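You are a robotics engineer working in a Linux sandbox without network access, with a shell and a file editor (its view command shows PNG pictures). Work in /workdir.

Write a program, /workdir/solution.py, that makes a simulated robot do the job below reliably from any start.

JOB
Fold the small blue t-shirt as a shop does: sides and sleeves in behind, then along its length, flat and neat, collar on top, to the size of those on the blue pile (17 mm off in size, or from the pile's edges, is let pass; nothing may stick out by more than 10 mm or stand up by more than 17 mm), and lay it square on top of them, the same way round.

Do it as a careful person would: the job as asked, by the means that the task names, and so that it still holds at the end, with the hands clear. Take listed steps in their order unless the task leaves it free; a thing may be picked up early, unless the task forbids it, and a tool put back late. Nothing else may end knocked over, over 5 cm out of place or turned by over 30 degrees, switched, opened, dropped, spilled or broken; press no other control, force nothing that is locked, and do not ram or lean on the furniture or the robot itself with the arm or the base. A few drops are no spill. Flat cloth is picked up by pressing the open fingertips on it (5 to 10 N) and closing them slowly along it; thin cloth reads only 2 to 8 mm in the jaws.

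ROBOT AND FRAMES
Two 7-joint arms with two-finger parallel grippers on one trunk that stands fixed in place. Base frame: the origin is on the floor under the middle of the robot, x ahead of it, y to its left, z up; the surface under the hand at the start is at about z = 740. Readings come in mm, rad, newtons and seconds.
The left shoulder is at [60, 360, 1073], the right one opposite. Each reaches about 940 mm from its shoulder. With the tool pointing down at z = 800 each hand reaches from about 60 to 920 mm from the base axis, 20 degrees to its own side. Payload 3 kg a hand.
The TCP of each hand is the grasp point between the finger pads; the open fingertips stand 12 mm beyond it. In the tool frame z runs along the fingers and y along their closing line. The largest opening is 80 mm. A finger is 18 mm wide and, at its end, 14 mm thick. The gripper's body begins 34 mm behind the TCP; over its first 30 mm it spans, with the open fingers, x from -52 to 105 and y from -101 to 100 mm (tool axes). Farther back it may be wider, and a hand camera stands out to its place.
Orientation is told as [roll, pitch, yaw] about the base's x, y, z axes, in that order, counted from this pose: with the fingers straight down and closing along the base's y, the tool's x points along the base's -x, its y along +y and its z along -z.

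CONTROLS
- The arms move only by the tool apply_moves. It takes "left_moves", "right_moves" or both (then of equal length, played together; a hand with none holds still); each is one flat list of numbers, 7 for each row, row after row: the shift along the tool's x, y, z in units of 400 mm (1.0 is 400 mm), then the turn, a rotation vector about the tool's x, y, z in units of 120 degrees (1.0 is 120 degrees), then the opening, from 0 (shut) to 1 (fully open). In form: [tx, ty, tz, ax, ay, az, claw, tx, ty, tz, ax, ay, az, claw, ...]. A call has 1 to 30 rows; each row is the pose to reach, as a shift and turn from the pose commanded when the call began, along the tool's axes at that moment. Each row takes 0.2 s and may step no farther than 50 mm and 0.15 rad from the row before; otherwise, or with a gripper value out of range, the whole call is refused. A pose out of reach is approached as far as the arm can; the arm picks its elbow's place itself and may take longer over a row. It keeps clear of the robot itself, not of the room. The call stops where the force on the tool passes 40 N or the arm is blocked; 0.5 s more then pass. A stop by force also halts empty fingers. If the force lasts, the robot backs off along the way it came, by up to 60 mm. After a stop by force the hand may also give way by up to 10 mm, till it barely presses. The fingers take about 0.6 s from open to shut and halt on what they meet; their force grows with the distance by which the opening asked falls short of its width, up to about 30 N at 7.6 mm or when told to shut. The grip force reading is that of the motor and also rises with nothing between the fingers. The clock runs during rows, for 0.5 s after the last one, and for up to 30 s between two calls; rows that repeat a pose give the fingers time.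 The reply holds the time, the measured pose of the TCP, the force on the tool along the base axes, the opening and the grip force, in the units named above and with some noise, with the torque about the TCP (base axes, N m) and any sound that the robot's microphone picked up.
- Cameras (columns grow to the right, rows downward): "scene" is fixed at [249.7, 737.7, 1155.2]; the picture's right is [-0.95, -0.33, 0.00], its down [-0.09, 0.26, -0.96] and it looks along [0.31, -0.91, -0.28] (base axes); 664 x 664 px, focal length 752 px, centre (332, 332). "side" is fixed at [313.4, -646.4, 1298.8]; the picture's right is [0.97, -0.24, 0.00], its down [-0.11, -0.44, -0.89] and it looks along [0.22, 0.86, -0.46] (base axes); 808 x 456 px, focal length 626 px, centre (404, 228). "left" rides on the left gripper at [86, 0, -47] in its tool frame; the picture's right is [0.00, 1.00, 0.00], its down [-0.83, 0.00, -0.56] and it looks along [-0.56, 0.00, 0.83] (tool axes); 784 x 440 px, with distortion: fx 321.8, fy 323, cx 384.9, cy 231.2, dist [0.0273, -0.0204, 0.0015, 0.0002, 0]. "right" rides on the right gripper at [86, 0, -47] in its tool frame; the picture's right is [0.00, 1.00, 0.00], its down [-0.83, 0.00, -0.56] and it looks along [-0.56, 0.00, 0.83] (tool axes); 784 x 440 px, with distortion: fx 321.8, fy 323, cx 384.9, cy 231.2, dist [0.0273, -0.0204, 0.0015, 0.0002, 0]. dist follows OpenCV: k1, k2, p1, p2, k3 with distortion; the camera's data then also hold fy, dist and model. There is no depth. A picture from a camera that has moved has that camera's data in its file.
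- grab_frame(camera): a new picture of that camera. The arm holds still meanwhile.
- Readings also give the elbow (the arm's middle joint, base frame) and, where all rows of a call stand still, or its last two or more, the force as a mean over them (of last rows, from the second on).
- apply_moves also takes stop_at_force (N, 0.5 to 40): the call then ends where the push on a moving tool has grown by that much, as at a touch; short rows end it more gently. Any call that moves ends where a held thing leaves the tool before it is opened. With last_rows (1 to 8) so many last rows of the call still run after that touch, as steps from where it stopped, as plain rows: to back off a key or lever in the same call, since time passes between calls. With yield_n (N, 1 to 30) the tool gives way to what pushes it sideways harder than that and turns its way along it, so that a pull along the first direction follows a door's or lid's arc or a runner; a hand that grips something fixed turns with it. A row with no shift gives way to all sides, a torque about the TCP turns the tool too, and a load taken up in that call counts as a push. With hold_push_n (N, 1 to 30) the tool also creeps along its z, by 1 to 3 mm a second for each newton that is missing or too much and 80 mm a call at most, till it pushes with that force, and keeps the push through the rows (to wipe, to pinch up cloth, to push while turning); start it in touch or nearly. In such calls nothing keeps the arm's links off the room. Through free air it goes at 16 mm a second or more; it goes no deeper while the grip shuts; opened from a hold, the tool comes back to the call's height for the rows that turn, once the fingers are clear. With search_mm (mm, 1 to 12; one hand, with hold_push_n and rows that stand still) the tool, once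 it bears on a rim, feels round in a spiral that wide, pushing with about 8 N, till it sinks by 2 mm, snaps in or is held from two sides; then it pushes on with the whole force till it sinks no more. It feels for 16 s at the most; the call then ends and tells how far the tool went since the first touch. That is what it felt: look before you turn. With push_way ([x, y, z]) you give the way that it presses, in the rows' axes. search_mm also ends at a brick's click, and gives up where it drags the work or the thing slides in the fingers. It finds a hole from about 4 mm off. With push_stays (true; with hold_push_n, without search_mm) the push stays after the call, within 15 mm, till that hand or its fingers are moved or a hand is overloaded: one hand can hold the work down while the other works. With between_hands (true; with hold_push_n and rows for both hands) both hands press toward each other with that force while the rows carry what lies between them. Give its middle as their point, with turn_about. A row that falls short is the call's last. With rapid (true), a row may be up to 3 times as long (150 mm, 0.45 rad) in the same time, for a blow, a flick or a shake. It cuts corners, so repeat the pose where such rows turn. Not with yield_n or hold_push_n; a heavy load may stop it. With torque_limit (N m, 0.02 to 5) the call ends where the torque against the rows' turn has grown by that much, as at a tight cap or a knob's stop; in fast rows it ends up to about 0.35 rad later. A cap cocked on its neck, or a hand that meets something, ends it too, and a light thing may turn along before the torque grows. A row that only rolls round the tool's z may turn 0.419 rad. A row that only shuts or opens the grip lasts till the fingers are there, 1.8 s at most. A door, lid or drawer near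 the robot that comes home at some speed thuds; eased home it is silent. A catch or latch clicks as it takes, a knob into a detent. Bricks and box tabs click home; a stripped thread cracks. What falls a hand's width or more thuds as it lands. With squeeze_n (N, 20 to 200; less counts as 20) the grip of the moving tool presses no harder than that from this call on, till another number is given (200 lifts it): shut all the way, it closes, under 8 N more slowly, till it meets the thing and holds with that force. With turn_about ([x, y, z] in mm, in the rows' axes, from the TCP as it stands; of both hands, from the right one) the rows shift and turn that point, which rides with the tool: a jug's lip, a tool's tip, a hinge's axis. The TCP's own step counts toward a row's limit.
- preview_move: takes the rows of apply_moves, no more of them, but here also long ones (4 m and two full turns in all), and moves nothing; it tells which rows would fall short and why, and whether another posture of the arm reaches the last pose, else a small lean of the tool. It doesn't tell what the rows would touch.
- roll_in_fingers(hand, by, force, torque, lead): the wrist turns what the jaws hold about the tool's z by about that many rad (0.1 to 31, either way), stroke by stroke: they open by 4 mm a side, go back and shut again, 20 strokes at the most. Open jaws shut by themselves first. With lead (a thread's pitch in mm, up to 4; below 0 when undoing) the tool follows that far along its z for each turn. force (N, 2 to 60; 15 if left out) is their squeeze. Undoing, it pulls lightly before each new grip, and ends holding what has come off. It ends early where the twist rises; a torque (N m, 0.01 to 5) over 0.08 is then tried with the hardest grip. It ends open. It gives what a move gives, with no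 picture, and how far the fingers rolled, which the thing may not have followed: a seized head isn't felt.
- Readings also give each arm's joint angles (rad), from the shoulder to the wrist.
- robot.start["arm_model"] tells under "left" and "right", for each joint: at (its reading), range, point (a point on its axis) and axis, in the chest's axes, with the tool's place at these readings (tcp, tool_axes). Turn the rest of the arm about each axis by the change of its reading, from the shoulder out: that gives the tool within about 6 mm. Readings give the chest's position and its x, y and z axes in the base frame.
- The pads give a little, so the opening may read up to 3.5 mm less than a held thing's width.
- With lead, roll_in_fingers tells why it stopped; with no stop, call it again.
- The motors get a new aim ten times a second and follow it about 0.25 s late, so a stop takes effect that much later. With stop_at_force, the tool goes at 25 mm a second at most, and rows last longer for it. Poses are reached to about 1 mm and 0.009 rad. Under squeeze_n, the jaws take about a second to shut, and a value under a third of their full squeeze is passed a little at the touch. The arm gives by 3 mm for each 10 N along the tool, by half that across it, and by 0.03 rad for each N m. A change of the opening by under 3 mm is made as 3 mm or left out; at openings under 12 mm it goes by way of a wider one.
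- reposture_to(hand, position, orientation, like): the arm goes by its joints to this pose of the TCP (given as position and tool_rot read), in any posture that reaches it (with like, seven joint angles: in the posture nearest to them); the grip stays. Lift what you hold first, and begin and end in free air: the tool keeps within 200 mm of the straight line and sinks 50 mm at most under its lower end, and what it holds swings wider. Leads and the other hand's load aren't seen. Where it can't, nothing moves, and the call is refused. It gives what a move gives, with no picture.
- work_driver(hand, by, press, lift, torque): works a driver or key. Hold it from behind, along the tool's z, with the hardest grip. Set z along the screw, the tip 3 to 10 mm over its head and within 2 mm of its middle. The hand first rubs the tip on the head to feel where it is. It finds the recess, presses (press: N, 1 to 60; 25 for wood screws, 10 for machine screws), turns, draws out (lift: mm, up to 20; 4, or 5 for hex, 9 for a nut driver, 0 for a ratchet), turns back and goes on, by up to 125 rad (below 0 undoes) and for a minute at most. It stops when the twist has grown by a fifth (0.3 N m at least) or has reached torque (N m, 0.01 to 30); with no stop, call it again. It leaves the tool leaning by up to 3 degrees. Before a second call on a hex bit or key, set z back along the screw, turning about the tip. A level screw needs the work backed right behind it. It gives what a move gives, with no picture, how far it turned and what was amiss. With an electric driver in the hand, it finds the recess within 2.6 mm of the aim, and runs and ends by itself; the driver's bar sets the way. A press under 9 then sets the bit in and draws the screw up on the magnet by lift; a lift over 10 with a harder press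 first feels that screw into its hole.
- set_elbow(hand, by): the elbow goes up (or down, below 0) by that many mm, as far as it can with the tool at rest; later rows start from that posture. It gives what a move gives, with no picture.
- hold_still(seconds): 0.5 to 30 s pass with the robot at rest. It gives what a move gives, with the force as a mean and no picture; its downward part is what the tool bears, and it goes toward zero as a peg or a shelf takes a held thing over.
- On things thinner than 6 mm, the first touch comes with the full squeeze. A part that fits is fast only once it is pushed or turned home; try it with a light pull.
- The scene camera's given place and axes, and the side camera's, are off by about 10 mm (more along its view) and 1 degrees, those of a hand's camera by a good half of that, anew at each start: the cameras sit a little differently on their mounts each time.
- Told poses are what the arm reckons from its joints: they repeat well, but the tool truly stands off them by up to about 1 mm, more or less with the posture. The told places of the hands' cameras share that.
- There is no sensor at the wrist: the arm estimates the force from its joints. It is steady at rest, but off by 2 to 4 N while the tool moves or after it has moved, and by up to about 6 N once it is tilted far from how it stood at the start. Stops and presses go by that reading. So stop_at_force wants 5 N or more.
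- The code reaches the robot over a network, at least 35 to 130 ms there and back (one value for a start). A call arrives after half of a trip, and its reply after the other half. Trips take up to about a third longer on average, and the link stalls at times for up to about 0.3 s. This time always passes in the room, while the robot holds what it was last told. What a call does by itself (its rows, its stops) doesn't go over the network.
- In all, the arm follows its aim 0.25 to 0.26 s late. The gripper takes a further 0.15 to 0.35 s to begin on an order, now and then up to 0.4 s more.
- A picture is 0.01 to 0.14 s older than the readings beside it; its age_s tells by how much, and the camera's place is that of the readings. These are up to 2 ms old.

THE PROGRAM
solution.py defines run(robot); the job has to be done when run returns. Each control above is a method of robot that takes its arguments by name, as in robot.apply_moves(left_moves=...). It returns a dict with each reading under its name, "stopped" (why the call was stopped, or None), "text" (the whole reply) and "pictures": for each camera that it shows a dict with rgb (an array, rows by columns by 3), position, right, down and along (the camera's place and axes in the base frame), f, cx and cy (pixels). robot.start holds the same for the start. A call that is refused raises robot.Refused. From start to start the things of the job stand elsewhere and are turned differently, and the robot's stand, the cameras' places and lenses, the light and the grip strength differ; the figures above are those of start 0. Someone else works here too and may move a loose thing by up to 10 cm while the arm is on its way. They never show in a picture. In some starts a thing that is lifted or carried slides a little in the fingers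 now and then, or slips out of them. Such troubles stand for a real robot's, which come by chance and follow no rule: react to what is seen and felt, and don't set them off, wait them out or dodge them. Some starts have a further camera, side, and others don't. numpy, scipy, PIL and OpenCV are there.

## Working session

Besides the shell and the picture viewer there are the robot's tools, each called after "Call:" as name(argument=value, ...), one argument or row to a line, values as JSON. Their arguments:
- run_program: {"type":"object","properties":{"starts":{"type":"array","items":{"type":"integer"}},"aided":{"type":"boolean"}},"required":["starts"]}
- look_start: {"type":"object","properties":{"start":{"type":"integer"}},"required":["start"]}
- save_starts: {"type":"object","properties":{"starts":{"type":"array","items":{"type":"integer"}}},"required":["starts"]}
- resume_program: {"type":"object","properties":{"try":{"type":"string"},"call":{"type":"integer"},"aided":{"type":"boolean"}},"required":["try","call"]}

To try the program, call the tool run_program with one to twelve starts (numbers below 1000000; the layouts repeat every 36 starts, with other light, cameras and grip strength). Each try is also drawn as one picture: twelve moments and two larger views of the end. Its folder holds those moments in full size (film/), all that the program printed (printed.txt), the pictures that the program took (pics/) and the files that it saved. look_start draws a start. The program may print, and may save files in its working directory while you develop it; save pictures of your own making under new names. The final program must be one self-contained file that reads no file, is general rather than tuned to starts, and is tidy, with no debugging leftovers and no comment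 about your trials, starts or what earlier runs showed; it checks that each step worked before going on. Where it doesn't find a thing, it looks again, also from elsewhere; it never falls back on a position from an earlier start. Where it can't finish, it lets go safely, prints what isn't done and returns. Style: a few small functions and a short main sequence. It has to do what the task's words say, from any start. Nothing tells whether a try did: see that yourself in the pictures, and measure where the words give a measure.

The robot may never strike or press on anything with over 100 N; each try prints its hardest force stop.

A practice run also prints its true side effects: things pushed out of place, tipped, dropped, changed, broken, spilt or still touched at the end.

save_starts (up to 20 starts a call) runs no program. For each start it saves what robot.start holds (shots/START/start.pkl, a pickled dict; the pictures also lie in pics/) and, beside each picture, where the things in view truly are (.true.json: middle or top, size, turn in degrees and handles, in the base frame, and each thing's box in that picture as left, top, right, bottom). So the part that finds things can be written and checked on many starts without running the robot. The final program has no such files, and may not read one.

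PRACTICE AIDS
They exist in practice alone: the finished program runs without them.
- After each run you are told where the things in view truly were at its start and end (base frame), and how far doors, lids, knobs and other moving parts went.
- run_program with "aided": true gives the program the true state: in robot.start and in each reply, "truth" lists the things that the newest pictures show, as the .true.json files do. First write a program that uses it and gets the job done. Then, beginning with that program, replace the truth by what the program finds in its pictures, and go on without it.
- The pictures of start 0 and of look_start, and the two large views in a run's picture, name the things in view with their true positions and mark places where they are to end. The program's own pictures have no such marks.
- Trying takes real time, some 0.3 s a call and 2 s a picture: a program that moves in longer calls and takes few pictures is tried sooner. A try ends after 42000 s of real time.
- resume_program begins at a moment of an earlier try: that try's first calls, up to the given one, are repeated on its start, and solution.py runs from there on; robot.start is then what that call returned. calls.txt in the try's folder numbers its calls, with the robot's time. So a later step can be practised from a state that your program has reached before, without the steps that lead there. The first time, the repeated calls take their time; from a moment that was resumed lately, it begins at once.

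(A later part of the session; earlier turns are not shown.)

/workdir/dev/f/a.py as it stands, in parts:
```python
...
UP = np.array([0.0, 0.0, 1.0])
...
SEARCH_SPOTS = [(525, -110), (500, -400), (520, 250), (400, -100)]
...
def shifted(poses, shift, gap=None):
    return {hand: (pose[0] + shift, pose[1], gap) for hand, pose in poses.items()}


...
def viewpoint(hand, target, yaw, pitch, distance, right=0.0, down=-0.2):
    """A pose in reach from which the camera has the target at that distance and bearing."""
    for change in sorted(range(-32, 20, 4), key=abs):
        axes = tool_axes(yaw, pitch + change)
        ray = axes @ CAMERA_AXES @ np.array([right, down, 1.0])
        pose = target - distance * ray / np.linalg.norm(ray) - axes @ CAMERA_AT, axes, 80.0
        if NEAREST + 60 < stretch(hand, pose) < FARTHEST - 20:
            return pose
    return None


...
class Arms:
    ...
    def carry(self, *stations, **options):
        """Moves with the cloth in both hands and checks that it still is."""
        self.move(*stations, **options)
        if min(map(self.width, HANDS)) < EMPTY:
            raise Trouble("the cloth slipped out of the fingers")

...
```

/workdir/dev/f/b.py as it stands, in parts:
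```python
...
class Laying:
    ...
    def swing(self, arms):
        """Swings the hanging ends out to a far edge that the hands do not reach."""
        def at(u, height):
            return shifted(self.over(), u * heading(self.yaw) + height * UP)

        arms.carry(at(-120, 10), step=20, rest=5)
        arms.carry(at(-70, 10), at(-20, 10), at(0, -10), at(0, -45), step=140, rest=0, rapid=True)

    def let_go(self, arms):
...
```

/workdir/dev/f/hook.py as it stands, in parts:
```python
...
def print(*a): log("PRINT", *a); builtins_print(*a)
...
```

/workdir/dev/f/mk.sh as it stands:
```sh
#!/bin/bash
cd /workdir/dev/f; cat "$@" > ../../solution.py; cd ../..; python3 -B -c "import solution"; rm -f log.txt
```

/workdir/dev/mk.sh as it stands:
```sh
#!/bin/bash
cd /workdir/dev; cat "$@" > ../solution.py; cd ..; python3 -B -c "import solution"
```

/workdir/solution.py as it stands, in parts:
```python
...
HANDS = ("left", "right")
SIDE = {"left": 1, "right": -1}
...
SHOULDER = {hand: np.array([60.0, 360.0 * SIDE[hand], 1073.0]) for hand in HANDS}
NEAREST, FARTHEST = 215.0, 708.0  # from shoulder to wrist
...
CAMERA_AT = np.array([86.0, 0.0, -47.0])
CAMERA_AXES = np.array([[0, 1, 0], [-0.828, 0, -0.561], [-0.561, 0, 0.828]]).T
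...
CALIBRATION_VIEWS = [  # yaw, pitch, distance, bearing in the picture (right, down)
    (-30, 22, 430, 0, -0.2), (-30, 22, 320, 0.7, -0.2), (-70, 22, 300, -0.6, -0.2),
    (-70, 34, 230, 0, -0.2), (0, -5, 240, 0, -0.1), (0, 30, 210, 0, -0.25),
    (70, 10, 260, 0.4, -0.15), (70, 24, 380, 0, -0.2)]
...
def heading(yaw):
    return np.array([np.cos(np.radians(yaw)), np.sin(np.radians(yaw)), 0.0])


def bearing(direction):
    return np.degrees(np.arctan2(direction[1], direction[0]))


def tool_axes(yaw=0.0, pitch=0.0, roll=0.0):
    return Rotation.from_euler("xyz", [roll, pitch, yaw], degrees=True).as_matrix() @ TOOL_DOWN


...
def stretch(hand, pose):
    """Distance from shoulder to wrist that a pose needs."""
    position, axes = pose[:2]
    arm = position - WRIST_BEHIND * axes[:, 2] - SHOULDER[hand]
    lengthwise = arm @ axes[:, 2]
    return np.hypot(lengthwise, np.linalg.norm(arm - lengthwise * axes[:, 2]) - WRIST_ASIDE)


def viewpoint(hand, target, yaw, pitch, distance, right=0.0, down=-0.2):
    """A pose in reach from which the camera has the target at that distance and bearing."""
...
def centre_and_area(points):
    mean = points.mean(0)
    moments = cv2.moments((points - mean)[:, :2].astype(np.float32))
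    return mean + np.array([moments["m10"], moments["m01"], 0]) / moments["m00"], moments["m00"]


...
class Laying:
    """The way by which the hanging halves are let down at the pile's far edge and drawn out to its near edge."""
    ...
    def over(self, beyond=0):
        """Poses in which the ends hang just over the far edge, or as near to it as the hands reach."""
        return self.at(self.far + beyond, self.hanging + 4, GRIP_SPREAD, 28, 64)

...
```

Call:
run_program(
  starts=[740,741,742,743,744,745,746,747,748,749,750,751],
)

```text
start 740: the program ran to its end; ended at 274 s after 131 calls; force stops 0; side effects: none; picture: runs/030_start740/film.png
truly, at the start (base frame, mm): small blue t-shirt middle [577.0, 51.0, 742.0], its own corners (two of the hem, then the upper outer ends) [[355.0, 230.0, 742.0], [337.0, -102.0, 742.0], [677.0, -207.0, 743.0], [706.0, 296.0, 743.0]], the middle of its top edge [780.0, 40.0, 742.0], 100% lying open; folded blue t-shirt middle [488.0, -379.0, 771.0], turned -86.0 degrees; folded blue t-shirt middle [500.0, -373.0, 750.0], turned -89.0 degrees; price card middle [732.0, -420.0, 769.0], turned -90.0 degrees; card holder middle [734.0, -420.0, 760.0], turned -90.0 degrees
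truly, at the end (base frame, mm): small blue t-shirt middle [481.0, -379.0, 794.0], its own corners (two of the hem, then the upper outer ends) [[576.0, -352.0, 789.0], [571.0, -418.0, 795.0], [521.0, -332.0, 806.0], [529.0, -393.0, 787.0]], the middle of its top edge [592.0, -364.0, 783.0], 27% lying open; folded blue t-shirt middle [488.0, -379.0, 771.0], turned -86.0 degrees; price card middle [732.0, -420.0, 769.0], turned -90.0 degrees; card holder middle [734.0, -420.0, 760.0], turned -90.0 degrees; folded blue t-shirt middle [500.0, -373.0, 750.0], turned -89.0 degrees
Done: the shirt lies folded on the pile.

start 741: the program ran to its end; ended at 240 s after 128 calls; force stops 0; side effects: none; picture: runs/030_start741/film.png
truly, at the start (base frame, mm): small blue t-shirt middle [516.0, -80.0, 742.0], its own corners (two of the hem, then the upper outer ends) [[273.0, 69.0, 742.0], [298.0, -263.0, 742.0], [649.0, -324.0, 743.0], [612.0, 180.0, 743.0]], the middle of its top edge [718.0, -65.0, 742.0], 100% lying open; folded blue t-shirt middle [454.0, -495.0, 771.0], turned -91.0 degrees; folded blue t-shirt middle [464.0, -493.0, 750.0], turned -94.0 degrees; price card middle [682.0, -520.0, 769.0], turned -90.0 degrees; card holder middle [684.0, -520.0, 760.0], turned -90.0 degrees
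truly, at the end (base frame, mm): small blue t-shirt middle [445.0, -494.0, 793.0], its own corners (two of the hem, then the upper outer ends) [[527.0, -478.0, 783.0], [532.0, -507.0, 790.0], [488.0, -441.0, 797.0], [486.0, -488.0, 789.0]], the middle of its top edge [560.0, -497.0, 784.0], 28% lying open; price card middle [682.0, -520.0, 769.0], turned -90.0 degrees; card holder middle [684.0, -520.0, 760.0], turned -90.0 degrees; folded blue t-shirt middle [454.0, -495.0, 771.0], turned -91.0 degrees; folded blue t-shirt middle [464.0, -493.0, 750.0], turned -94.0 degrees
Done: the shirt lies folded on the pile.

start 742: the program ran to its end; ended at 263 s after 130 calls; force stops 0; side effects: none; picture: runs/030_start742/film.png
truly, at the start (base frame, mm): small blue t-shirt middle [564.0, 112.0, 742.0], its own corners (two of the hem, then the upper outer ends) [[308.0, 237.0, 742.0], [364.0, -91.0, 742.0], [720.0, -117.0, 742.0], [634.0, 380.0, 743.0]], the middle of its top edge [764.0, 147.0, 742.0], 100% lying open; folded blue t-shirt middle [481.0, -271.0, 771.0], turned -72.0 degrees; price card middle [732.0, -320.0, 769.0], turned -90.0 degrees; folded blue t-shirt middle [490.0, -260.0, 750.0], turned -75.0 degrees; card holder middle [734.0, -320.0, 760.0], turned -90.0 degrees
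truly, at the end (base frame, mm): small blue t-shirt middle [469.0, -271.0, 793.0], its own corners (two of the hem, then the upper outer ends) [[558.0, -222.0, 786.0], [582.0, -281.0, 785.0], [483.0, -204.0, 799.0], [505.0, -259.0, 793.0]], the middle of its top edge [574.0, -230.0, 783.0], 28% lying open; price card middle [732.0, -320.0, 769.0], turned -90.0 degrees; card holder middle [734.0, -320.0, 760.0], turned -90.0 degrees; folded blue t-shirt middle [481.0, -271.0, 771.0], turned -72.0 degrees; folded blue t-shirt middle [490.0, -260.0, 750.0], turned -75.0 degrees
Done: the shirt lies folded on the pile.

start 743: the program ran to its end; ended at 247 s after 125 calls; force stops 0; side effects: none; picture: runs/030_start743/film.png
truly, at the start (base frame, mm): small blue t-shirt middle [589.0, 107.0, 742.0], its own corners (two of the hem, then the upper outer ends) [[320.0, 202.0, 742.0], [413.0, -118.0, 742.0], [770.0, -103.0, 743.0], [628.0, 381.0, 743.0]], the middle of its top edge [784.0, 164.0, 742.0], 100% lying open; price card middle [732.0, -320.0, 769.0], turned -90.0 degrees; card holder middle [734.0, -320.0, 760.0], turned -90.0 degrees; folded blue t-shirt middle [531.0, -380.0, 771.0], turned -83.0 degrees; folded blue t-shirt middle [542.0, -370.0, 750.0], turned -85.0 degrees
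truly, at the end (base frame, mm): small blue t-shirt middle [522.0, -379.0, 793.0], its own corners (two of the hem, then the upper outer ends) [[610.0, -354.0, 787.0], [618.0, -390.0, 789.0], [554.0, -318.0, 796.0], [571.0, -375.0, 793.0]], the middle of its top edge [638.0, -367.0, 783.0], 27% lying open; folded blue t-shirt middle [531.0, -380.0, 771.0], turned -82.0 degrees; folded blue t-shirt middle [542.0, -370.0, 750.0], turned -85.0 degrees; price card middle [732.0, -320.0, 769.0], turned -90.0 degrees; card holder middle [734.0, -320.0, 760.0], turned -90.0 degrees
Done: the shirt lies folded on the pile.

start 744: the program ran to its end; ended at 258 s after 133 calls; force stops 0; side effects: none; picture: runs/030_start744/film.png
truly, at the start (base frame, mm): small blue t-shirt middle [533.0, -102.0, 742.0], its own corners (two of the hem, then the upper outer ends) [[279.0, 28.0, 742.0], [329.0, -301.0, 742.0], [684.0, -334.0, 742.0], [609.0, 165.0, 743.0]], the middle of its top edge [734.0, -71.0, 742.0], 100% lying open; folded blue t-shirt middle [437.0, -493.0, 771.0], turned -108.0 degrees; folded blue t-shirt middle [446.0, -491.0, 750.0], turned -110.0 degrees; price card middle [682.0, -520.0, 769.0], turned -90.0 degrees; card holder middle [684.0, -520.0, 760.0], turned -90.0 degrees
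truly, at the end (base frame, mm): small blue t-shirt middle [427.0, -487.0, 794.0], its own corners (two of the hem, then the upper outer ends) [[528.0, -507.0, 786.0], [480.0, -523.0, 783.0], [482.0, -449.0, 800.0], [465.0, -524.0, 803.0]], the middle of its top edge [531.0, -522.0, 784.0], 27% lying open; price card middle [682.0, -520.0, 769.0], turned -90.0 degrees; card holder middle [684.0, -520.0, 760.0], turned -90.0 degrees; folded blue t-shirt middle [437.0, -493.0, 771.0], turned -108.0 degrees; folded blue t-shirt middle [446.0, -491.0, 750.0], turned -110.0 degrees
Done: the shirt lies folded on the pile.

start 745: the program ran to its end; ended at 268 s after 132 calls; force stops 0; side effects: none; picture: runs/030_start745/film.png
truly, at the start (base frame, mm): small blue t-shirt middle [543.0, 131.0, 742.0], its own corners (two of the hem, then the upper outer ends) [[296.0, 274.0, 742.0], [329.0, -58.0, 742.0], [682.0, -109.0, 743.0], [633.0, 393.0, 743.0]], the middle of its top edge [745.0, 150.0, 742.0], 100% lying open; price card middle [682.0, -320.0, 769.0], turned -90.0 degrees; card holder middle [684.0, -320.0, 760.0], turned -90.0 degrees; folded blue t-shirt middle [429.0, -335.0, 771.0], turned -67.0 degrees; folded blue t-shirt middle [437.0, -327.0, 750.0], turned -70.0 degrees
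truly, at the end (base frame, mm): small blue t-shirt middle [420.0, -336.0, 792.0], its own corners (two of the hem, then the upper outer ends) [[505.0, -273.0, 789.0], [508.0, -341.0, 792.0], [431.0, -273.0, 800.0], [470.0, -359.0, 794.0]], the middle of its top edge [524.0, -282.0, 783.0], 29% lying open; price card middle [682.0, -320.0, 769.0], turned -90.0 degrees; card holder middle [684.0, -320.0, 760.0], turned -90.0 degrees; folded blue t-shirt middle [429.0, -335.0, 771.0], turned -67.0 degrees; folded blue t-shirt middle [437.0, -327.0, 750.0], turned -70.0 degrees
Done: the shirt lies folded on the pile.

start 746: the program ran to its end; ended at 251 s after 131 calls; force stops 0; side effects: none; picture: runs/030_start746/film.png
truly, at the start (base frame, mm): small blue t-shirt middle [569.0, -108.0, 742.0], its own corners (two of the hem, then the upper outer ends) [[319.0, 29.0, 742.0], [360.0, -302.0, 742.0], [714.0, -344.0, 743.0], [652.0, 156.0, 743.0]], the middle of its top edge [770.0, -83.0, 742.0], 100% lying open; folded blue t-shirt middle [493.0, -517.0, 771.0], turned -81.0 degrees; folded blue t-shirt middle [504.0, -506.0, 750.0], turned -83.0 degrees; price card middle [732.0, -520.0, 769.0], turned -90.0 degrees; card holder middle [734.0, -520.0, 760.0], turned -90.0 degrees
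truly, at the end (base frame, mm): small blue t-shirt middle [461.0, -517.0, 797.0], its own corners (two of the hem, then the upper outer ends) [[543.0, -487.0, 785.0], [510.0, -527.0, 783.0], [501.0, -459.0, 804.0], [477.0, -513.0, 787.0]], the middle of its top edge [567.0, -499.0, 791.0], 26% lying open; folded blue t-shirt middle [493.0, -517.0, 771.0], turned -81.0 degrees; price card middle [732.0, -520.0, 769.0], turned -90.0 degrees; folded blue t-shirt middle [504.0, -506.0, 750.0], turned -83.0 degrees; card holder middle [734.0, -520.0, 760.0], turned -90.0 degrees
Not done: the shirt does not lie neatly folded on the pile, as the shirt does not lie square on the pile (an edge is 18 mm off).

start 747: the program ran to its end; ended at 269 s after 141 calls; force stops 0; side effects: none; picture: runs/030_start747/film.png
truly, at the start (base frame, mm): small blue t-shirt middle [520.0, -14.0, 742.0], its own corners (two of the hem, then the upper outer ends) [[258.0, 99.0, 742.0], [329.0, -226.0, 742.0], [686.0, -237.0, 743.0], [579.0, 256.0, 743.0]], the middle of its top edge [718.0, 28.0, 742.0], 100% lying open; price card middle [682.0, -420.0, 769.0], turned -90.0 degrees; card holder middle [684.0, -420.0, 760.0], turned -90.0 degrees; folded blue t-shirt middle [432.0, -421.0, 771.0], turned -98.0 degrees; folded blue t-shirt middle [442.0, -424.0, 750.0], turned -101.0 degrees
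truly, at the end (base frame, mm): small blue t-shirt middle [425.0, -420.0, 793.0], its own corners (two of the hem, then the upper outer ends) [[529.0, -403.0, 786.0], [519.0, -498.0, 790.0], [474.0, -389.0, 802.0], [470.0, -456.0, 786.0]], the middle of its top edge [535.0, -429.0, 783.0], 28% lying open; price card middle [682.0, -420.0, 769.0], turned -90.0 degrees; card holder middle [684.0, -420.0, 760.0], turned -90.0 degrees; folded blue t-shirt middle [432.0, -421.0, 771.0], turned -98.0 degrees; folded blue t-shirt middle [442.0, -424.0, 750.0], turned -101.0 degrees
Done: the shirt lies folded on the pile.

start 748: the program ran to its end; ended at 265 s after 134 calls; force stops 0; side effects: none; picture: runs/030_start748/film.png
truly, at the start (base frame, mm): small blue t-shirt middle [548.0, 9.0, 742.0], its own corners (two of the hem, then the upper outer ends) [[298.0, 147.0, 742.0], [338.0, -184.0, 742.0], [692.0, -228.0, 743.0], [632.0, 273.0, 743.0]], the middle of its top edge [750.0, 33.0, 742.0], 100% lying open; folded blue t-shirt middle [496.0, -447.0, 771.0], turned -78.0 degrees; folded blue t-shirt middle [507.0, -435.0, 750.0], turned -81.0 degrees; price card middle [682.0, -420.0, 769.0], turned -90.0 degrees; card holder middle [684.0, -420.0, 760.0], turned -90.0 degrees
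truly, at the end (base frame, mm): small blue t-shirt middle [488.0, -447.0, 793.0], its own corners (two of the hem, then the upper outer ends) [[584.0, -407.0, 787.0], [571.0, -439.0, 795.0], [547.0, -396.0, 796.0], [543.0, -480.0, 793.0]], the middle of its top edge [595.0, -419.0, 785.0], 27% lying open; price card middle [682.0, -420.0, 769.0], turned -90.0 degrees; folded blue t-shirt middle [496.0, -447.0, 771.0], turned -78.0 degrees; card holder middle [684.0, -420.0, 760.0], turned -90.0 degrees; folded blue t-shirt middle [507.0, -435.0, 750.0], turned -81.0 degrees
Done: the shirt lies folded on the pile.

start 749: the program ran to its end; ended at 62 s after 41 calls; force stops 0; side effects: none; picture: runs/030_start749/film.png
truly, at the start (base frame, mm): small blue t-shirt middle [611.0, 143.0, 742.0], its own corners (two of the hem, then the upper outer ends) [[350.0, 258.0, 742.0], [419.0, -68.0, 742.0], [775.0, -81.0, 743.0], [671.0, 413.0, 742.0]], the middle of its top edge [809.0, 184.0, 742.0], 100% lying open; price card middle [732.0, -320.0, 769.0], turned -90.0 degrees; folded blue t-shirt middle [467.0, -272.0, 771.0], turned -112.0 degrees; card holder middle [734.0, -320.0, 760.0], turned -90.0 degrees; folded blue t-shirt middle [477.0, -268.0, 750.0], turned -114.0 degrees
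truly, at the end (base frame, mm): small blue t-shirt middle [611.0, 143.0, 742.0], its own corners (two of the hem, then the upper outer ends) [[350.0, 258.0, 742.0], [419.0, -68.0, 742.0], [775.0, -81.0, 743.0], [671.0, 413.0, 742.0]], the middle of its top edge [809.0, 184.0, 742.0], 100% lying open; price card middle [732.0, -320.0, 769.0], turned -90.0 degrees; card holder middle [734.0, -320.0, 760.0], turned -90.0 degrees; folded blue t-shirt middle [467.0, -272.0, 771.0], turned -112.0 degrees; folded blue t-shirt middle [477.0, -268.0, 750.0], turned -114.0 degrees
find_shirt: the shirt's print is not seen often enough to set the cameras by it
find_shirt: the shirt's print is not seen often enough to set the cameras by it
find_shirt: the shirt's print is not seen often enough to set the cameras by it
Not done: the shirt does not lie neatly folded on the pile, as the shirt's print is not seen often enough to set the cameras by it.

start 750: the program ran to its end; ended at 262 s after 132 calls; force stops 0; side effects: none; picture: runs/030_start750/film.png
truly, at the start (base frame, mm): small blue t-shirt middle [522.0, -36.0, 742.0], its own corners (two of the hem, then the upper outer ends) [[281.0, 116.0, 742.0], [301.0, -217.0, 742.0], [652.0, -281.0, 743.0], [621.0, 222.0, 743.0]], the middle of its top edge [725.0, -24.0, 742.0], 100% lying open; price card middle [682.0, -420.0, 769.0], turned -90.0 degrees; card holder middle [684.0, -420.0, 760.0], turned -90.0 degrees; folded blue t-shirt middle [466.0, -457.0, 771.0], turned -95.0 degrees; folded blue t-shirt middle [476.0, -460.0, 750.0], turned -98.0 degrees
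truly, at the end (base frame, mm): small blue t-shirt middle [459.0, -453.0, 794.0], its own corners (two of the hem, then the upper outer ends) [[548.0, -455.0, 784.0], [548.0, -544.0, 796.0], [490.0, -392.0, 801.0], [509.0, -451.0, 793.0]], the middle of its top edge [573.0, -450.0, 788.0], 27% lying open; price card middle [682.0, -420.0, 769.0], turned -90.0 degrees; folded blue t-shirt middle [466.0, -457.0, 771.0], turned -95.0 degrees; card holder middle [684.0, -420.0, 760.0], turned -90.0 degrees; folded blue t-shirt middle [476.0, -460.0, 750.0], turned -98.0 degrees
Done: the shirt lies folded on the pile.

start 751: the program ran to its end; ended at 283 s after 134 calls; force stops 0; side effects: none; picture: runs/030_start751/film.png
truly, at the start (base frame, mm): small blue t-shirt middle [513.0, 59.0, 742.0], its own corners (two of the hem, then the upper outer ends) [[258.0, 187.0, 742.0], [310.0, -142.0, 742.0], [666.0, -172.0, 743.0], [587.0, 326.0, 743.0]], the middle of its top edge [713.0, 91.0, 742.0], 100% lying open; price card middle [682.0, -420.0, 769.0], turned -90.0 degrees; card holder middle [684.0, -420.0, 760.0], turned -90.0 degrees; folded blue t-shirt middle [457.0, -466.0, 771.0], turned -97.0 degrees; folded blue t-shirt middle [467.0, -469.0, 750.0], turned -99.0 degrees
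truly, at the end (base frame, mm): small blue t-shirt middle [448.0, -463.0, 794.0], its own corners (two of the hem, then the upper outer ends) [[544.0, -447.0, 786.0], [543.0, -534.0, 785.0], [490.0, -412.0, 801.0], [491.0, -480.0, 787.0]], the middle of its top edge [560.0, -479.0, 783.0], 27% lying open; price card middle [682.0, -420.0, 769.0], turned -90.0 degrees; card holder middle [684.0, -420.0, 760.0], turned -90.0 degrees; folded blue t-shirt middle [457.0, -466.0, 771.0], turned -97.0 degrees; folded blue t-shirt middle [467.0, -469.0, 750.0], turned -99.0 degrees
Done: the shirt lies folded on the pile.
```

```bash
cd /workdir; cat runs/030_start749/calls.txt | tr '\n' ';'; ls runs/030_start749/pics | grep png | tr '\n' ' '; echo; ls runs/030_start746/film runs/030_start746/pics | grep png | tr '\n' ' '; tail -35 runs/030_start746/calls.txt | tr '\n' ';'; cmp solution.py runs/030_start746/solution.py && echo same
```

```text
1 2.0 s apply_moves;2 4.5 s apply_moves;3 4.5 s grab_frame;4 5.6 s apply_moves;5 8.2 s apply_moves;6 8.3 s grab_frame;7 10.6 s apply_moves;8 10.7 s grab_frame;9 12.8 s apply_moves;10 12.9 s grab_frame;11 15.8 s apply_moves;12 15.8 s grab_frame;13 19.7 s apply_moves;14 20.7 s apply_moves;15 23.8 s apply_moves;16 23.9 s grab_frame;17 25.0 s apply_moves;18 27.6 s apply_moves;19 27.7 s grab_frame;20 30.0 s apply_moves;21 30.1 s grab_frame;22 32.2 s apply_moves;23 32.2 s grab_frame;24 35.1 s apply_moves;25 35.2 s grab_frame;26 38.9 s apply_moves;27 39.9 s apply_moves;28 43.1 s apply_moves;29 43.2 s grab_frame;30 44.3 s apply_moves;31 46.9 s apply_moves;32 47.0 s grab_frame;33 49.3 s apply_moves;34 49.4 s grab_frame;35 51.5 s apply_moves;36 51.5 s grab_frame;37 54.4 s apply_moves;38 54.5 s grab_frame;39 58.2 s apply_moves;40 61.3 s reposture_to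;41 62.3 s apply_moves;000_left.png 000_right.png 000_scene.png 000_side.png 003_right.png 007_right.png 009_right.png 012_right.png 015_right.png 020_right.png 023_right.png 026_right.png 028_right.png 031_right.png 036_right.png 039_right.png 042_right.png 044_right.png 047_right.png 
00_0s.png 01_19s.png 02_33s.png 03_55s.png 04_72s.png 05_93s.png 06_112s.png 07_128s.png 08_150s.png 09_183s.png 10_210s.png 11_251s.png 000_left.png 000_right.png 000_scene.png 000_side.png 004_right.png 007_right.png 010_right.png 012_right.png 014_right.png 017_right.png 019_right.png 021_right.png 024_right.png 028_left.png 030_left.png 032_left.png 035_left.png 037_left.png 039_left.png 043_right.png 047_right.png 050_right.png 054_right.png 057_right.png 061_right.png 068_left.png 069_right.png 083_right.png 087_right.png 093_left.png 094_right.png 108_right.png 112_right.png 115_right.png 121_left.png 122_right.png 129_left.png 130_right.png 149_right.png 155_right.png 158_right.png 97 158.1 s reposture_to;98 161.7 s apply_moves;99 161.8 s grab_frame;100 161.9 s grab_frame;101 163.8 s apply_moves;102 165.8 s apply_moves;103 173.4 s apply_moves;104 176.2 s apply_moves;105 179.6 s apply_moves;106 179.7 s grab_frame;107 179.8 s grab_frame;108 182.7 s apply_moves;109 184.3 s apply_moves;110 187.8 s apply_moves;111 190.4 s apply_moves;112 192.2 s apply_moves;113 194.0 s apply_moves;114 199.9 s apply_moves;115 203.0 s reposture_to;116 209.8 s apply_moves;117 216.4 s apply_moves;118 223.1 s apply_moves;119 225.4 s apply_moves;120 227.1 s apply_moves;121 230.5 s apply_moves;122 230.6 s grab_frame;123 234.0 s apply_moves;124 240.4 s apply_moves;125 241.4 s apply_moves;126 244.8 s apply_moves;127 244.8 s grab_frame;128 245.9 s apply_moves;129 247.8 s apply_moves;130 247.9 s grab_frame;131 251.4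 s apply_moves;same
```

View /workdir/runs/030_start746/film.png

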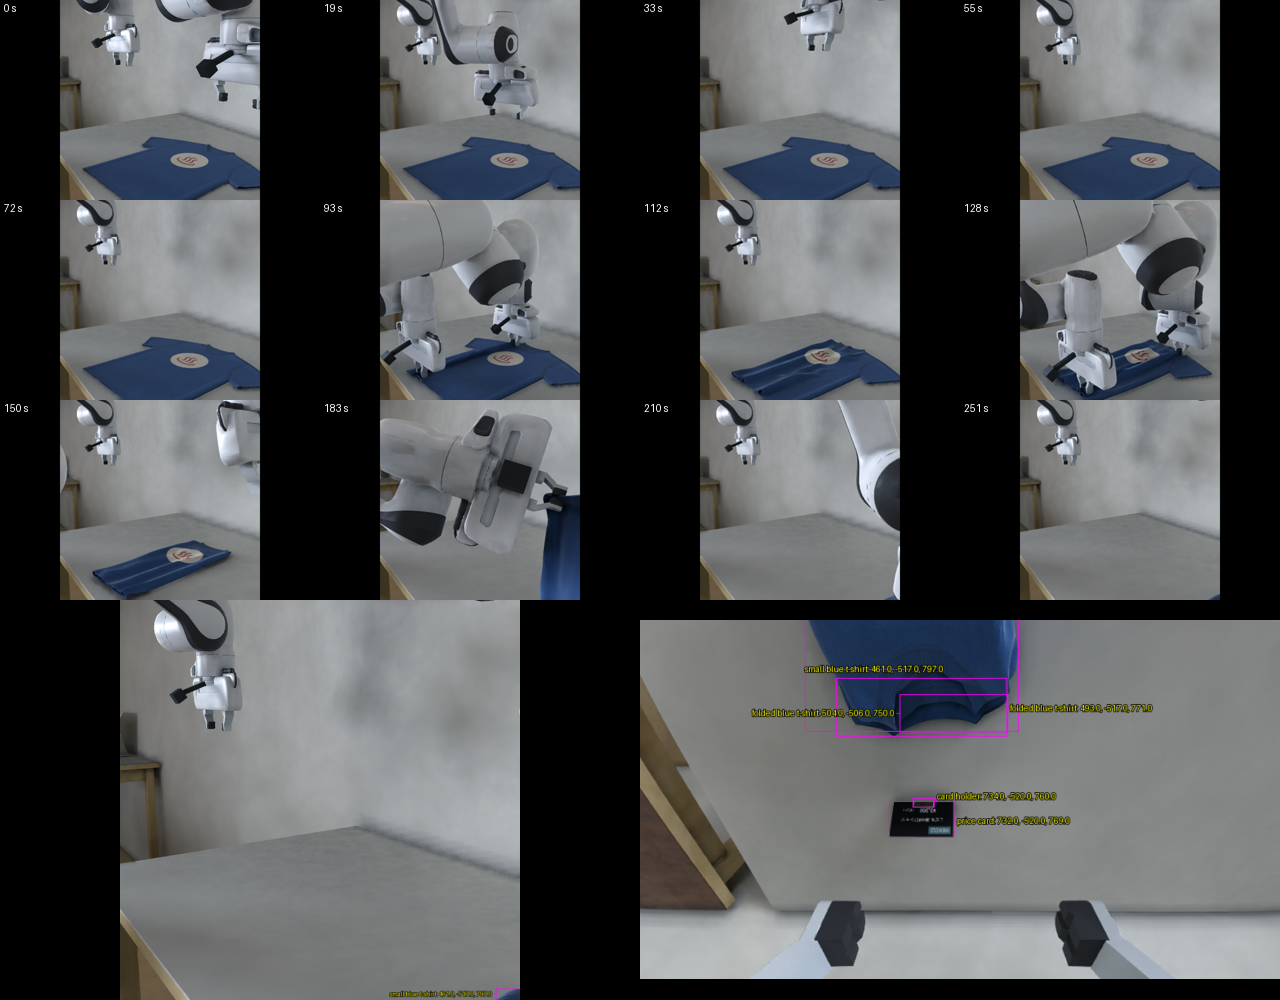

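```bash
cd /workdir; cat > /tmp/r1.py <<'E'
import sys; sys.path.insert(0, "/workdir"); sys.dont_write_bytecode = True
from solution import *
class P:
    def __init__(s, m, yaw): s.m, s.yaw = np.array(m, float), yaw
    def box(s): return s.m, 217.5, 176
for n, m, yaw in [(746, (490, -517, 774), 9), (698, (494, -460, 774), -17), (765, (491, -484, 774), 10), (743, (528, -380, 774), 7), (748, (493, -447, 774), 12), (741, (451, -495, 774), -1), (744, (434, -492, 774), -18), (750, (463, -457, 774), -5), (751, (454, -466, 774), -7)]:
    l = Laying(P(m, yaw), 225); print(n, "far %.0f lacking %.0f" % (l.far, l.lacking), l.over()["left"][0].round())
for spot in [(660, 155, 744), (638, 121, 744), (620, -100, 744), (680, 180, 744)]:
    spot = np.array(spot, float)
    for hand in HANDS:
        ahead, inward = bearing(spot - SHOULDER[hand]), -SIDE[hand]
        ps = [viewpoint(hand, spot, ahead + inward * y, p, d, inward * r, dn) for y, p, d, r, dn in CALIBRATION_VIEWS]
        print(spot, hand, [None if p is None else int(stretch(hand, p)) for p in ps])
E
python3 /tmp/r1.py; grep -h "laid far" runs/02[0-9]*/log.txt | awk '{print $2}' | sort | uniq -c | head -20
```

```text
746 far 142 lacking 92 [ 510. -459. 1014.]
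698 far 170 lacking 64 [ 563. -426. 1016.]
765 far 218 lacking 16 [ 585. -413. 1015.]
743 far 234 lacking 0 [ 648. -313. 1020.]
748 far 234 lacking 0 [ 604. -370. 1020.]
741 far 198 lacking 36 [ 536. -444. 1015.]
744 far 174 lacking 60 [ 508. -461. 1016.]
750 far 230 lacking 4 [ 583. -415. 1016.]
751 far 218 lacking 16 [ 564. -427. 1016.]
[660. 155. 744.] left [680, 622, 686, 647, 486, 674, 654, 639]
[660. 155. 744.] right [656, 687, None, None, 643, None, None, None]
[638. 121. 744.] left [672, 614, 685, 638, 478, 666, 645, 631]
[638. 121. 744.] right [654, 678, None, 678, 604, 665, None, 681]
[ 620. -100.  744.] left [663, 680, None, 684, 577, 663, None, 680]
[ 620. -100.  744.] right [665, 606, 685, 631, 470, 683, 637, 624]
[680. 180. 744.] left [657, 632, 685, 658, 498, 686, 665, 650]
[680. 180. 744.] right [686, 662, None, None, 674, None, None, None]
      1 far=166
      1 far=171
      1 far=172
      1 far=174
      1 far=176
      2 far=214
      1 far=216
      1 far=219
      4 far=222
      1 far=225
      2 far=228
      1 far=229
      1 far=231
      1 far=232
      2 far=233
     10 far=234
     23 far=235
     18 far=236
      2 far=237
      1 far=239
```

View /workdir/runs/030_start746/pics/158_right.png

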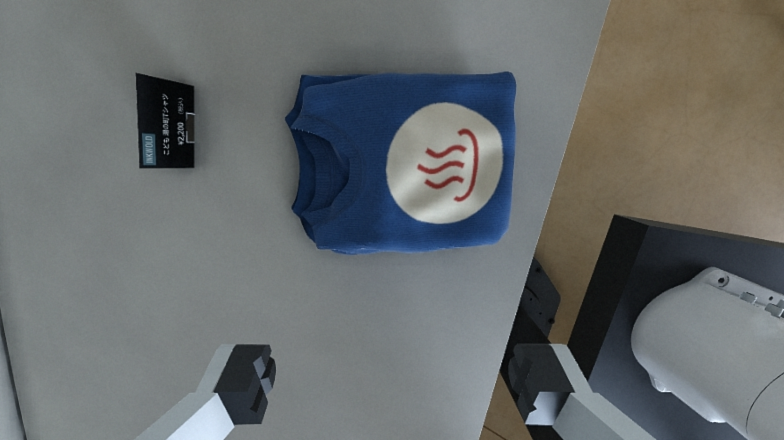

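```bash
cd /workdir; cat > /tmp/r2.py <<'E'
import sys; sys.path.insert(0, "/workdir"); sys.dont_write_bytecode = True
from solution import *
def lean_vp(hand, target, yaw, pitch, distance, right=0.0, down=-0.2):
    across = heading(bearing(target - SHOULDER[hand]) + 90)
    for lean in sorted(range(-40, 20, 4), key=abs):
        axes = Rotation.from_rotvec(lean * across, degrees=True).as_matrix() @ tool_axes(yaw, pitch)
        ray = axes @ CAMERA_AXES @ np.array([right, down, 1.0])
        pose = target - distance * ray / np.linalg.norm(ray) - axes @ CAMERA_AT, axes, 80.0
        if NEAREST + 60 < stretch(hand, pose) < FARTHEST - 20: return pose + (lean,)
def cam(p, x):
    A = p[1] @ CAMERA_AXES; c = p[0] + p[1] @ CAMERA_AT
    return c + A @ x[:3], A @ Rotation.from_rotvec(x[3:6], degrees=True).as_matrix()
def back(p, pts, x, z):
    c0, A0 = cam(p, np.zeros(6)); c, A = cam(p, x); r = (pts - c0) @ A0 @ A.T
    return c + r * ((z - c[2]) / r[:, 2])[:, None]
ring = np.array([60 * heading(a) for a in range(0, 360, 15)])
def rows_of(p, pts):
    c0, A0 = cam(p, np.zeros(6)); l = (pts - c0) @ A0; return l[:, 0] / l[:, 2] * 322 + 385, l[:, 1] / l[:, 2] * 322 + 231
for spot in [(680, 190, 744), (660, 155, 744), (638, 121, 744), (590, 50, 744), (620, -100, 744), (560, -80, 744)]:
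    spot = np.array(spot, float)
    for hand in HANDS:
        out = []
        for vp in (viewpoint, lean_vp):
            ahead, inward = bearing(spot - SHOULDER[hand]), -SIDE[hand]
            ps = [vp(hand, spot, ahead + inward * y, p, d, inward * r, dn) for y, p, d, r, dn in CALIBRATION_VIEWS]
            ps = [p for p in ps if p is not None and rows_of(p, spot + ring)[1].max() < 303 and rows_of(p, spot + ring)[1].min() > 0]
            def mis(x):
                t = [x[:3] / 8, x[3:6] / 0.7, [x[8] / 20]]
                for p in ps:
                    c, a = centre_and_area(back(p, spot + ring, x, spot[2] + x[8])); t += [(c - spot - x[6:9])[:2] / 0.5, [(np.sqrt(a / np.pi) - x[9]) / 0.25]]
                return np.concatenate(t)
            J = np.array([(mis(s) - mis(-s)) / 0.04 for s in 0.02 * np.eye(10)]).T; C = np.linalg.inv(J.T @ J)
            def err(p, pts):
                G = np.array([(back(p, pts, s, pts[0, 2] + s[8]) - back(p, pts, -s, pts[0, 2] - s[8]))[:, :2].ravel() / 0.04 for s in 0.02 * np.eye(10)]).T
                return np.sqrt(np.diag(G @ C @ G.T)).max()
            pile = np.array([450., -400 if hand == "right" else 100, 774])
            e = err(viewpoint(hand, pile, -90 * SIDE[hand], 18, 340, 0, -0.22), pile + 1.8 * ring)
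            out.append("n=%d err %.1f z %.1f low %d %s" % (len(ps), e, C[8, 8] ** .5, min(p[0][2] for p in ps) - 740, [p[3] for p in ps] if vp is lean_vp else ""))
        print(spot[:2], hand[0], " | ".join(out))
E
python3 /tmp/r2.py; cat dev/f/t_pile.py
```

```text
[680. 190.] l n=8 err 0.4 z 0.8 low 142  | n=8 err 0.4 z 0.9 low 142 [-4, 0, -12, 0, 0, -12, 0, 0]
[680. 190.] r n=3 err 3.9 z 7.1 low 165  | n=7 err 0.4 z 1.3 low 140 [-24, -20, -36, -28, 0, -28, -16]
[660. 155.] l n=8 err 0.4 z 0.9 low 142  | n=8 err 0.4 z 0.9 low 142 [-4, 0, -12, 0, 0, -12, 0, 0]
[660. 155.] r n=3 err 4.1 z 6.3 low 165  | n=8 err 0.4 z 1.3 low 144 [-20, -16, -32, -20, 0, -36, -20, -12]
[638. 121.] l n=8 err 0.4 z 0.9 low 142  | n=8 err 0.4 z 1.0 low 142 [-4, 0, -8, 0, 0, -12, 0, 0]
[638. 121.] r n=6 err 1.3 z 3.2 low 154  | n=8 err 0.4 z 1.2 low 145 [-16, -8, -28, -16, 0, -32, -16, -8]
[590.  50.] l n=8 err 0.4 z 0.9 low 138  | n=8 err 0.4 z 0.9 low 138 [-4, 0, -8, 0, 0, -8, 0, 0]
[590.  50.] r n=7 err 0.5 z 1.0 low 142  | n=8 err 0.4 z 1.0 low 142 [-8, 0, -16, 0, 0, -16, -4, 0]
[ 620. -100.] l n=6 err 0.7 z 1.7 low 153  | n=8 err 0.4 z 1.2 low 145 [-12, -4, -24, -12, 0, -28, -12, -8]
[ 620. -100.] r n=8 err 0.4 z 0.9 low 138  | n=8 err 0.4 z 0.9 low 138 [-4, 0, -8, 0, 0, -8, 0, 0]
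[560. -80.] l n=7 err 0.5 z 1.0 low 142  | n=8 err 0.4 z 0.9 low 142 [-8, 0, -16, 0, 0, -16, 0, 0]
[560. -80.] r n=8 err 0.4 z 0.9 low 127  | n=8 err 0.4 z 0.9 low 127 [0, 0, 0, 0, 0, 0, 0, 0]


def run(robot):
    eyes = Eyes(Arms(robot)); log("start", start_number())
    shirt = attempt(find_shirt, eyes)
    for _ in range(2): pile = attempt(find_pile, eyes)
    builtins_print("Z %.1f shirt %.1f box %.1f %.1f" % (pile.origin[2], shirt.origin[2], *pile.box()[1:]))
```

```bash
cd /workdir; cat > /tmp/r3.py <<'E'
exec(open("/tmp/r2.py").read().split("for spot in")[0])
rng = np.random.default_rng(0)
half = np.array([[-240, 166], [115, 252], [205, 60]]); half = np.r_[half, half * [1, -1]]
res = {}
for k in range(300):
    m = np.array([rng.uniform(500, 620), rng.uniform(-120, 150), 744]); yaw = rng.uniform(-5, 22)
    pts = m + half[:, :1] * heading(yaw) + half[:, 1:] * heading(yaw + 90); mid = m - 17 * heading(yaw)
    hand = "left" if mid[1] > 20 else "right"
    for name, vp in (("old", viewpoint), ("lean", lean_vp)):
        for tag, args, P in (("see600", (hand, mid, yaw, 18, 600), pts), ("mid650", (hand, mid, 0, 18, 650), pts), ("strip380", (hand, mid, yaw - 90 * SIDE[hand], 18, 380), m + half[:, :1] * heading(yaw) + np.clip(half[:, 1:], -92, 92) * heading(yaw + 90))):
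            p = vp(*args, 0, -0.22)
            if p is None: res.setdefault((tag, name), []).append([np.nan] * 5); continue
            c, r = rows_of(p, P); cp = cam(p, np.zeros(6))[0]
            res.setdefault((tag, name), []).append([r.min(), r.max(), c.min(), c.max(), np.degrees(np.arctan2(np.hypot(*(cp - mid)[:2]), (cp - mid)[2]))])
for k in sorted(res):
    a = np.array(res[k]); print(k, "none", np.isnan(a[:, 0]).sum(), "rows %.0f..%.0f cols %.0f..%.0f" % (np.nanmin(a[:, 0]), np.nanmax(a[:, 1]), np.nanmin(a[:, 2]), np.nanmax(a[:, 3])), "oblique med %.0f max %.0f" % (np.nanmedian(a[:, 4]), np.nanmax(a[:, 4])))
for x, y in SEARCH_SPOTS:
    hand = "left" if y > 20 else "right"; print(x, y, lean_vp(hand, np.array([x, y, 760.]), 0, 18, 650, 0, -0.22)[3])
for m in [(380, -430), (530, -380), (500, -530), (400, -270), (540, -540)]:
    print(m, [[(lambda p: p and p[3])(lean_vp("right", np.array([*m, 774.]) + v * heading(yaw + 90), yaw + 90, 18, d, 0, -0.22)) for v, d in ((0, 340), (90, 430), (-90, 430))] for yaw in (-24, 24)])
E
python3 /tmp/r3.py
```

```text
('mid650', 'lean') none 0 rows -5..268 cols 247..530 oblique med 11 max 15
('mid650', 'old') none 0 rows -8..268 cols 250..526 oblique med 12 max 16
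('see600', 'lean') none 0 rows 11..273 cols 253..517 oblique med 7 max 16
('see600', 'old') none 0 rows 13..273 cols 255..515 oblique med 8 max 16
('strip380', 'lean') none 0 rows 73..236 cols 177..593 oblique med 4 max 4
('strip380', 'old') none 0 rows 73..236 cols 177..593 oblique med 4 max 4
525 -110 -4
500 -400 0
520 250 0
400 -100 0
(380, -430) [[0, 0, 0], [8, 0, 0]]
(530, -380) [[0, 0, 0], [0, 0, 0]]
(500, -530) [[0, 0, 0], [0, 0, 0]]
(400, -270) [[0, 0, 0], [0, 0, 0]]
(540, -540) [[0, 0, 0], [0, 0, 0]]
```

```bash
cd /workdir/dev/f; cat > sub.py <<'E'
def sub(f, pairs):
    s = open(f).read()
    for a, b in pairs:
        assert s.count(a) == 1, (f, a, s.count(a))
        s = s.replace(a, b)
    open(f, "w").write(s)
E
cp a.py a_030.py; cp b.py b_030.py; python3 -B - <<'E'
from sub import sub
sub("a.py", [('''    """A pose in reach from which the camera has the target at that distance and bearing."""
    for change in sorted(range(-32, 20, 4), key=abs):
        axes = tool_axes(yaw, pitch + change)
''', '''    """A pose from which the camera has the target at that distance and bearing, leaning as the reach needs."""
    across = heading(bearing(target - SHOULDER[hand]) + 90)
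    for lean in sorted(range(-36, 20, 4), key=abs):
        axes = Rotation.from_rotvec(lean * across, degrees=True).as_matrix() @ tool_axes(yaw, pitch)
''')])
sub("b.py", [('''        def at(u, height):
            return shifted(self.over(), u * heading(self.yaw) + height * UP)

        arms.carry(at(-120, 10), step=20, rest=5)
        arms.carry(at(-70, 10), at(-20, 10), at(0, -10), at(0, -45), step=140, rest=0, rapid=True)
''', '''        run_up = np.clip(2 * self.lacking, 120, 280) * heading(self.yaw)

        def at(share, height):
            return shifted(self.over(), height * UP - share * run_up)

        arms.carry(at(1, 10), step=20, rest=5)
        arms.carry(at(7 / 12, 10), at(1 / 6, 10), at(0, -10), at(0, -45), step=140, rest=0, rapid=True)
''')])
E
./mk.sh a.py b.py hook.py
```

```text
(no output)
```

Call:
run_program(
  starts=[746,749,782,785],
)

```text
start 746: the program ran to its end; ended at 271 s after 156 calls; force stops 0; side effects: none; picture: runs/031_start746/film.png
truly, at the start (base frame, mm): small blue t-shirt middle [569.0, -108.0, 742.0], its own corners (two of the hem, then the upper outer ends) [[319.0, 29.0, 742.0], [360.0, -302.0, 742.0], [714.0, -344.0, 743.0], [652.0, 156.0, 743.0]], the middle of its top edge [770.0, -83.0, 742.0], 100% lying open; folded blue t-shirt middle [493.0, -517.0, 771.0], turned -81.0 degrees; folded blue t-shirt middle [504.0, -506.0, 750.0], turned -83.0 degrees; price card middle [732.0, -520.0, 769.0], turned -90.0 degrees; card holder middle [734.0, -520.0, 760.0], turned -90.0 degrees
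truly, at the end (base frame, mm): small blue t-shirt middle [560.0, -85.0, 759.0], its own corners (two of the hem, then the upper outer ends) [[512.0, -95.0, 751.0], [483.0, -164.0, 741.0], [558.0, -36.0, 752.0], [524.0, -79.0, 748.0]], the middle of its top edge [523.0, -115.0, 742.0], 22% lying open; folded blue t-shirt middle [493.0, -517.0, 771.0], turned -81.0 degrees; price card middle [732.0, -520.0, 769.0], turned -90.0 degrees; folded blue t-shirt middle [504.0, -506.0, 750.0], turned -83.0 degrees; card holder middle [734.0, -520.0, 760.0], turned -90.0 degrees
fold_onto: a hand did not get where it was sent
fold_onto: the spread shirt is not to be seen
fold_onto: the spread shirt is not to be seen
Not done: the shirt does not lie neatly folded on the pile, as the spread shirt is not to be seen.

start 749: the program ran to its end; ended at 282 s after 157 calls; force stops 0; side effects: none; picture: runs/031_start749/film.png
truly, at the start (base frame, mm): small blue t-shirt middle [611.0, 143.0, 742.0], its own corners (two of the hem, then the upper outer ends) [[350.0, 258.0, 742.0], [419.0, -68.0, 742.0], [775.0, -81.0, 743.0], [671.0, 413.0, 742.0]], the middle of its top edge [809.0, 184.0, 742.0], 100% lying open; price card middle [732.0, -320.0, 769.0], turned -90.0 degrees; folded blue t-shirt middle [467.0, -272.0, 771.0], turned -112.0 degrees; card holder middle [734.0, -320.0, 760.0], turned -90.0 degrees; folded blue t-shirt middle [477.0, -268.0, 750.0], turned -114.0 degrees
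truly, at the end (base frame, mm): small blue t-shirt middle [575.0, 158.0, 762.0], its own corners (two of the hem, then the upper outer ends) [[635.0, 160.0, 748.0], [612.0, 97.0, 746.0], [596.0, 204.0, 755.0], [549.0, 130.0, 745.0]], the middle of its top edge [652.0, 136.0, 742.0], 18% lying open; price card middle [732.0, -320.0, 769.0], turned -90.0 degrees; card holder middle [734.0, -320.0, 760.0], turned -90.0 degrees; folded blue t-shirt middle [467.0, -272.0, 771.0], turned -112.0 degrees; folded blue t-shirt middle [477.0, -268.0, 750.0], turned -114.0 degrees
fold_onto: a move was stopped (stopped in row 18 (right hand): the arm was blocked (arm near the robot's body); the commanded pose is now the measured one)
fold_onto: the spread shirt is not to be seen
fold_onto: the spread shirt is not to be seen
Not done: the shirt does not lie neatly folded on the pile, as the spread shirt is not to be seen.

start 782: the program ran to its end; ended at 227 s after 132 calls; force stops 0; side effects: none; picture: runs/031_start782/film.png
truly, at the start (base frame, mm): small blue t-shirt middle [569.0, -108.0, 742.0], its own corners (two of the hem, then the upper outer ends) [[319.0, 29.0, 742.0], [360.0, -302.0, 742.0], [714.0, -344.0, 743.0], [652.0, 156.0, 743.0]], the middle of its top edge [770.0, -83.0, 742.0], 100% lying open; folded blue t-shirt middle [493.0, -517.0, 771.0], turned -81.0 degrees; folded blue t-shirt middle [504.0, -506.0, 750.0], turned -83.0 degrees; price card middle [732.0, -520.0, 769.0], turned -90.0 degrees; card holder middle [734.0, -520.0, 760.0], turned -90.0 degrees
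truly, at the end (base frame, mm): small blue t-shirt middle [546.0, -94.0, 757.0], its own corners (two of the hem, then the upper outer ends) [[467.0, -90.0, 742.0], [477.0, -166.0, 742.0], [519.0, -82.0, 741.0], [503.0, -107.0, 742.0]], the middle of its top edge [560.0, -125.0, 741.0], 22% lying open; folded blue t-shirt middle [493.0, -517.0, 771.0], turned -81.0 degrees; price card middle [732.0, -520.0, 769.0], turned -90.0 degrees; folded blue t-shirt middle [504.0, -506.0, 750.0], turned -83.0 degrees; card holder middle [734.0, -520.0, 760.0], turned -90.0 degrees
fold_onto: a hand did not get where it was sent
fold_onto: the shirt does not lie at its full length
fold_onto: the shirt does not lie at its full length
Not done: the shirt does not lie neatly folded on the pile, as the shirt does not lie at its full length.

start 785: the program ran to its end; ended at 280 s after 147 calls; force stops 0; side effects: none; picture: runs/031_start785/film.png
truly, at the start (base frame, mm): small blue t-shirt middle [611.0, 143.0, 742.0], its own corners (two of the hem, then the upper outer ends) [[350.0, 258.0, 742.0], [419.0, -68.0, 742.0], [775.0, -81.0, 743.0], [671.0, 413.0, 742.0]], the middle of its top edge [809.0, 184.0, 742.0], 100% lying open; folded blue t-shirt middle [467.0, -272.0, 771.0], turned -112.0 degrees; folded blue t-shirt middle [477.0, -268.0, 750.0], turned -114.0 degrees; price card middle [732.0, -320.0, 769.0], turned -90.0 degrees
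truly, at the end (base frame, mm): small blue t-shirt middle [457.0, -267.0, 794.0], its own corners (two of the hem, then the upper outer ends) [[566.0, -267.0, 783.0], [538.0, -323.0, 786.0], [512.0, -240.0, 798.0], [495.0, -284.0, 795.0]], the middle of its top edge [554.0, -321.0, 783.0], 27% lying open; price card middle [732.0, -320.0, 769.0], turned -90.0 degrees; card holder middle [734.0, -320.0, 760.0], turned -90.0 degrees; folded blue t-shirt middle [467.0, -272.0, 771.0], turned -112.0 degrees; folded blue t-shirt middle [477.0, -268.0, 750.0], turned -114.0 degrees
Done: the shirt lies folded on the pile.
```

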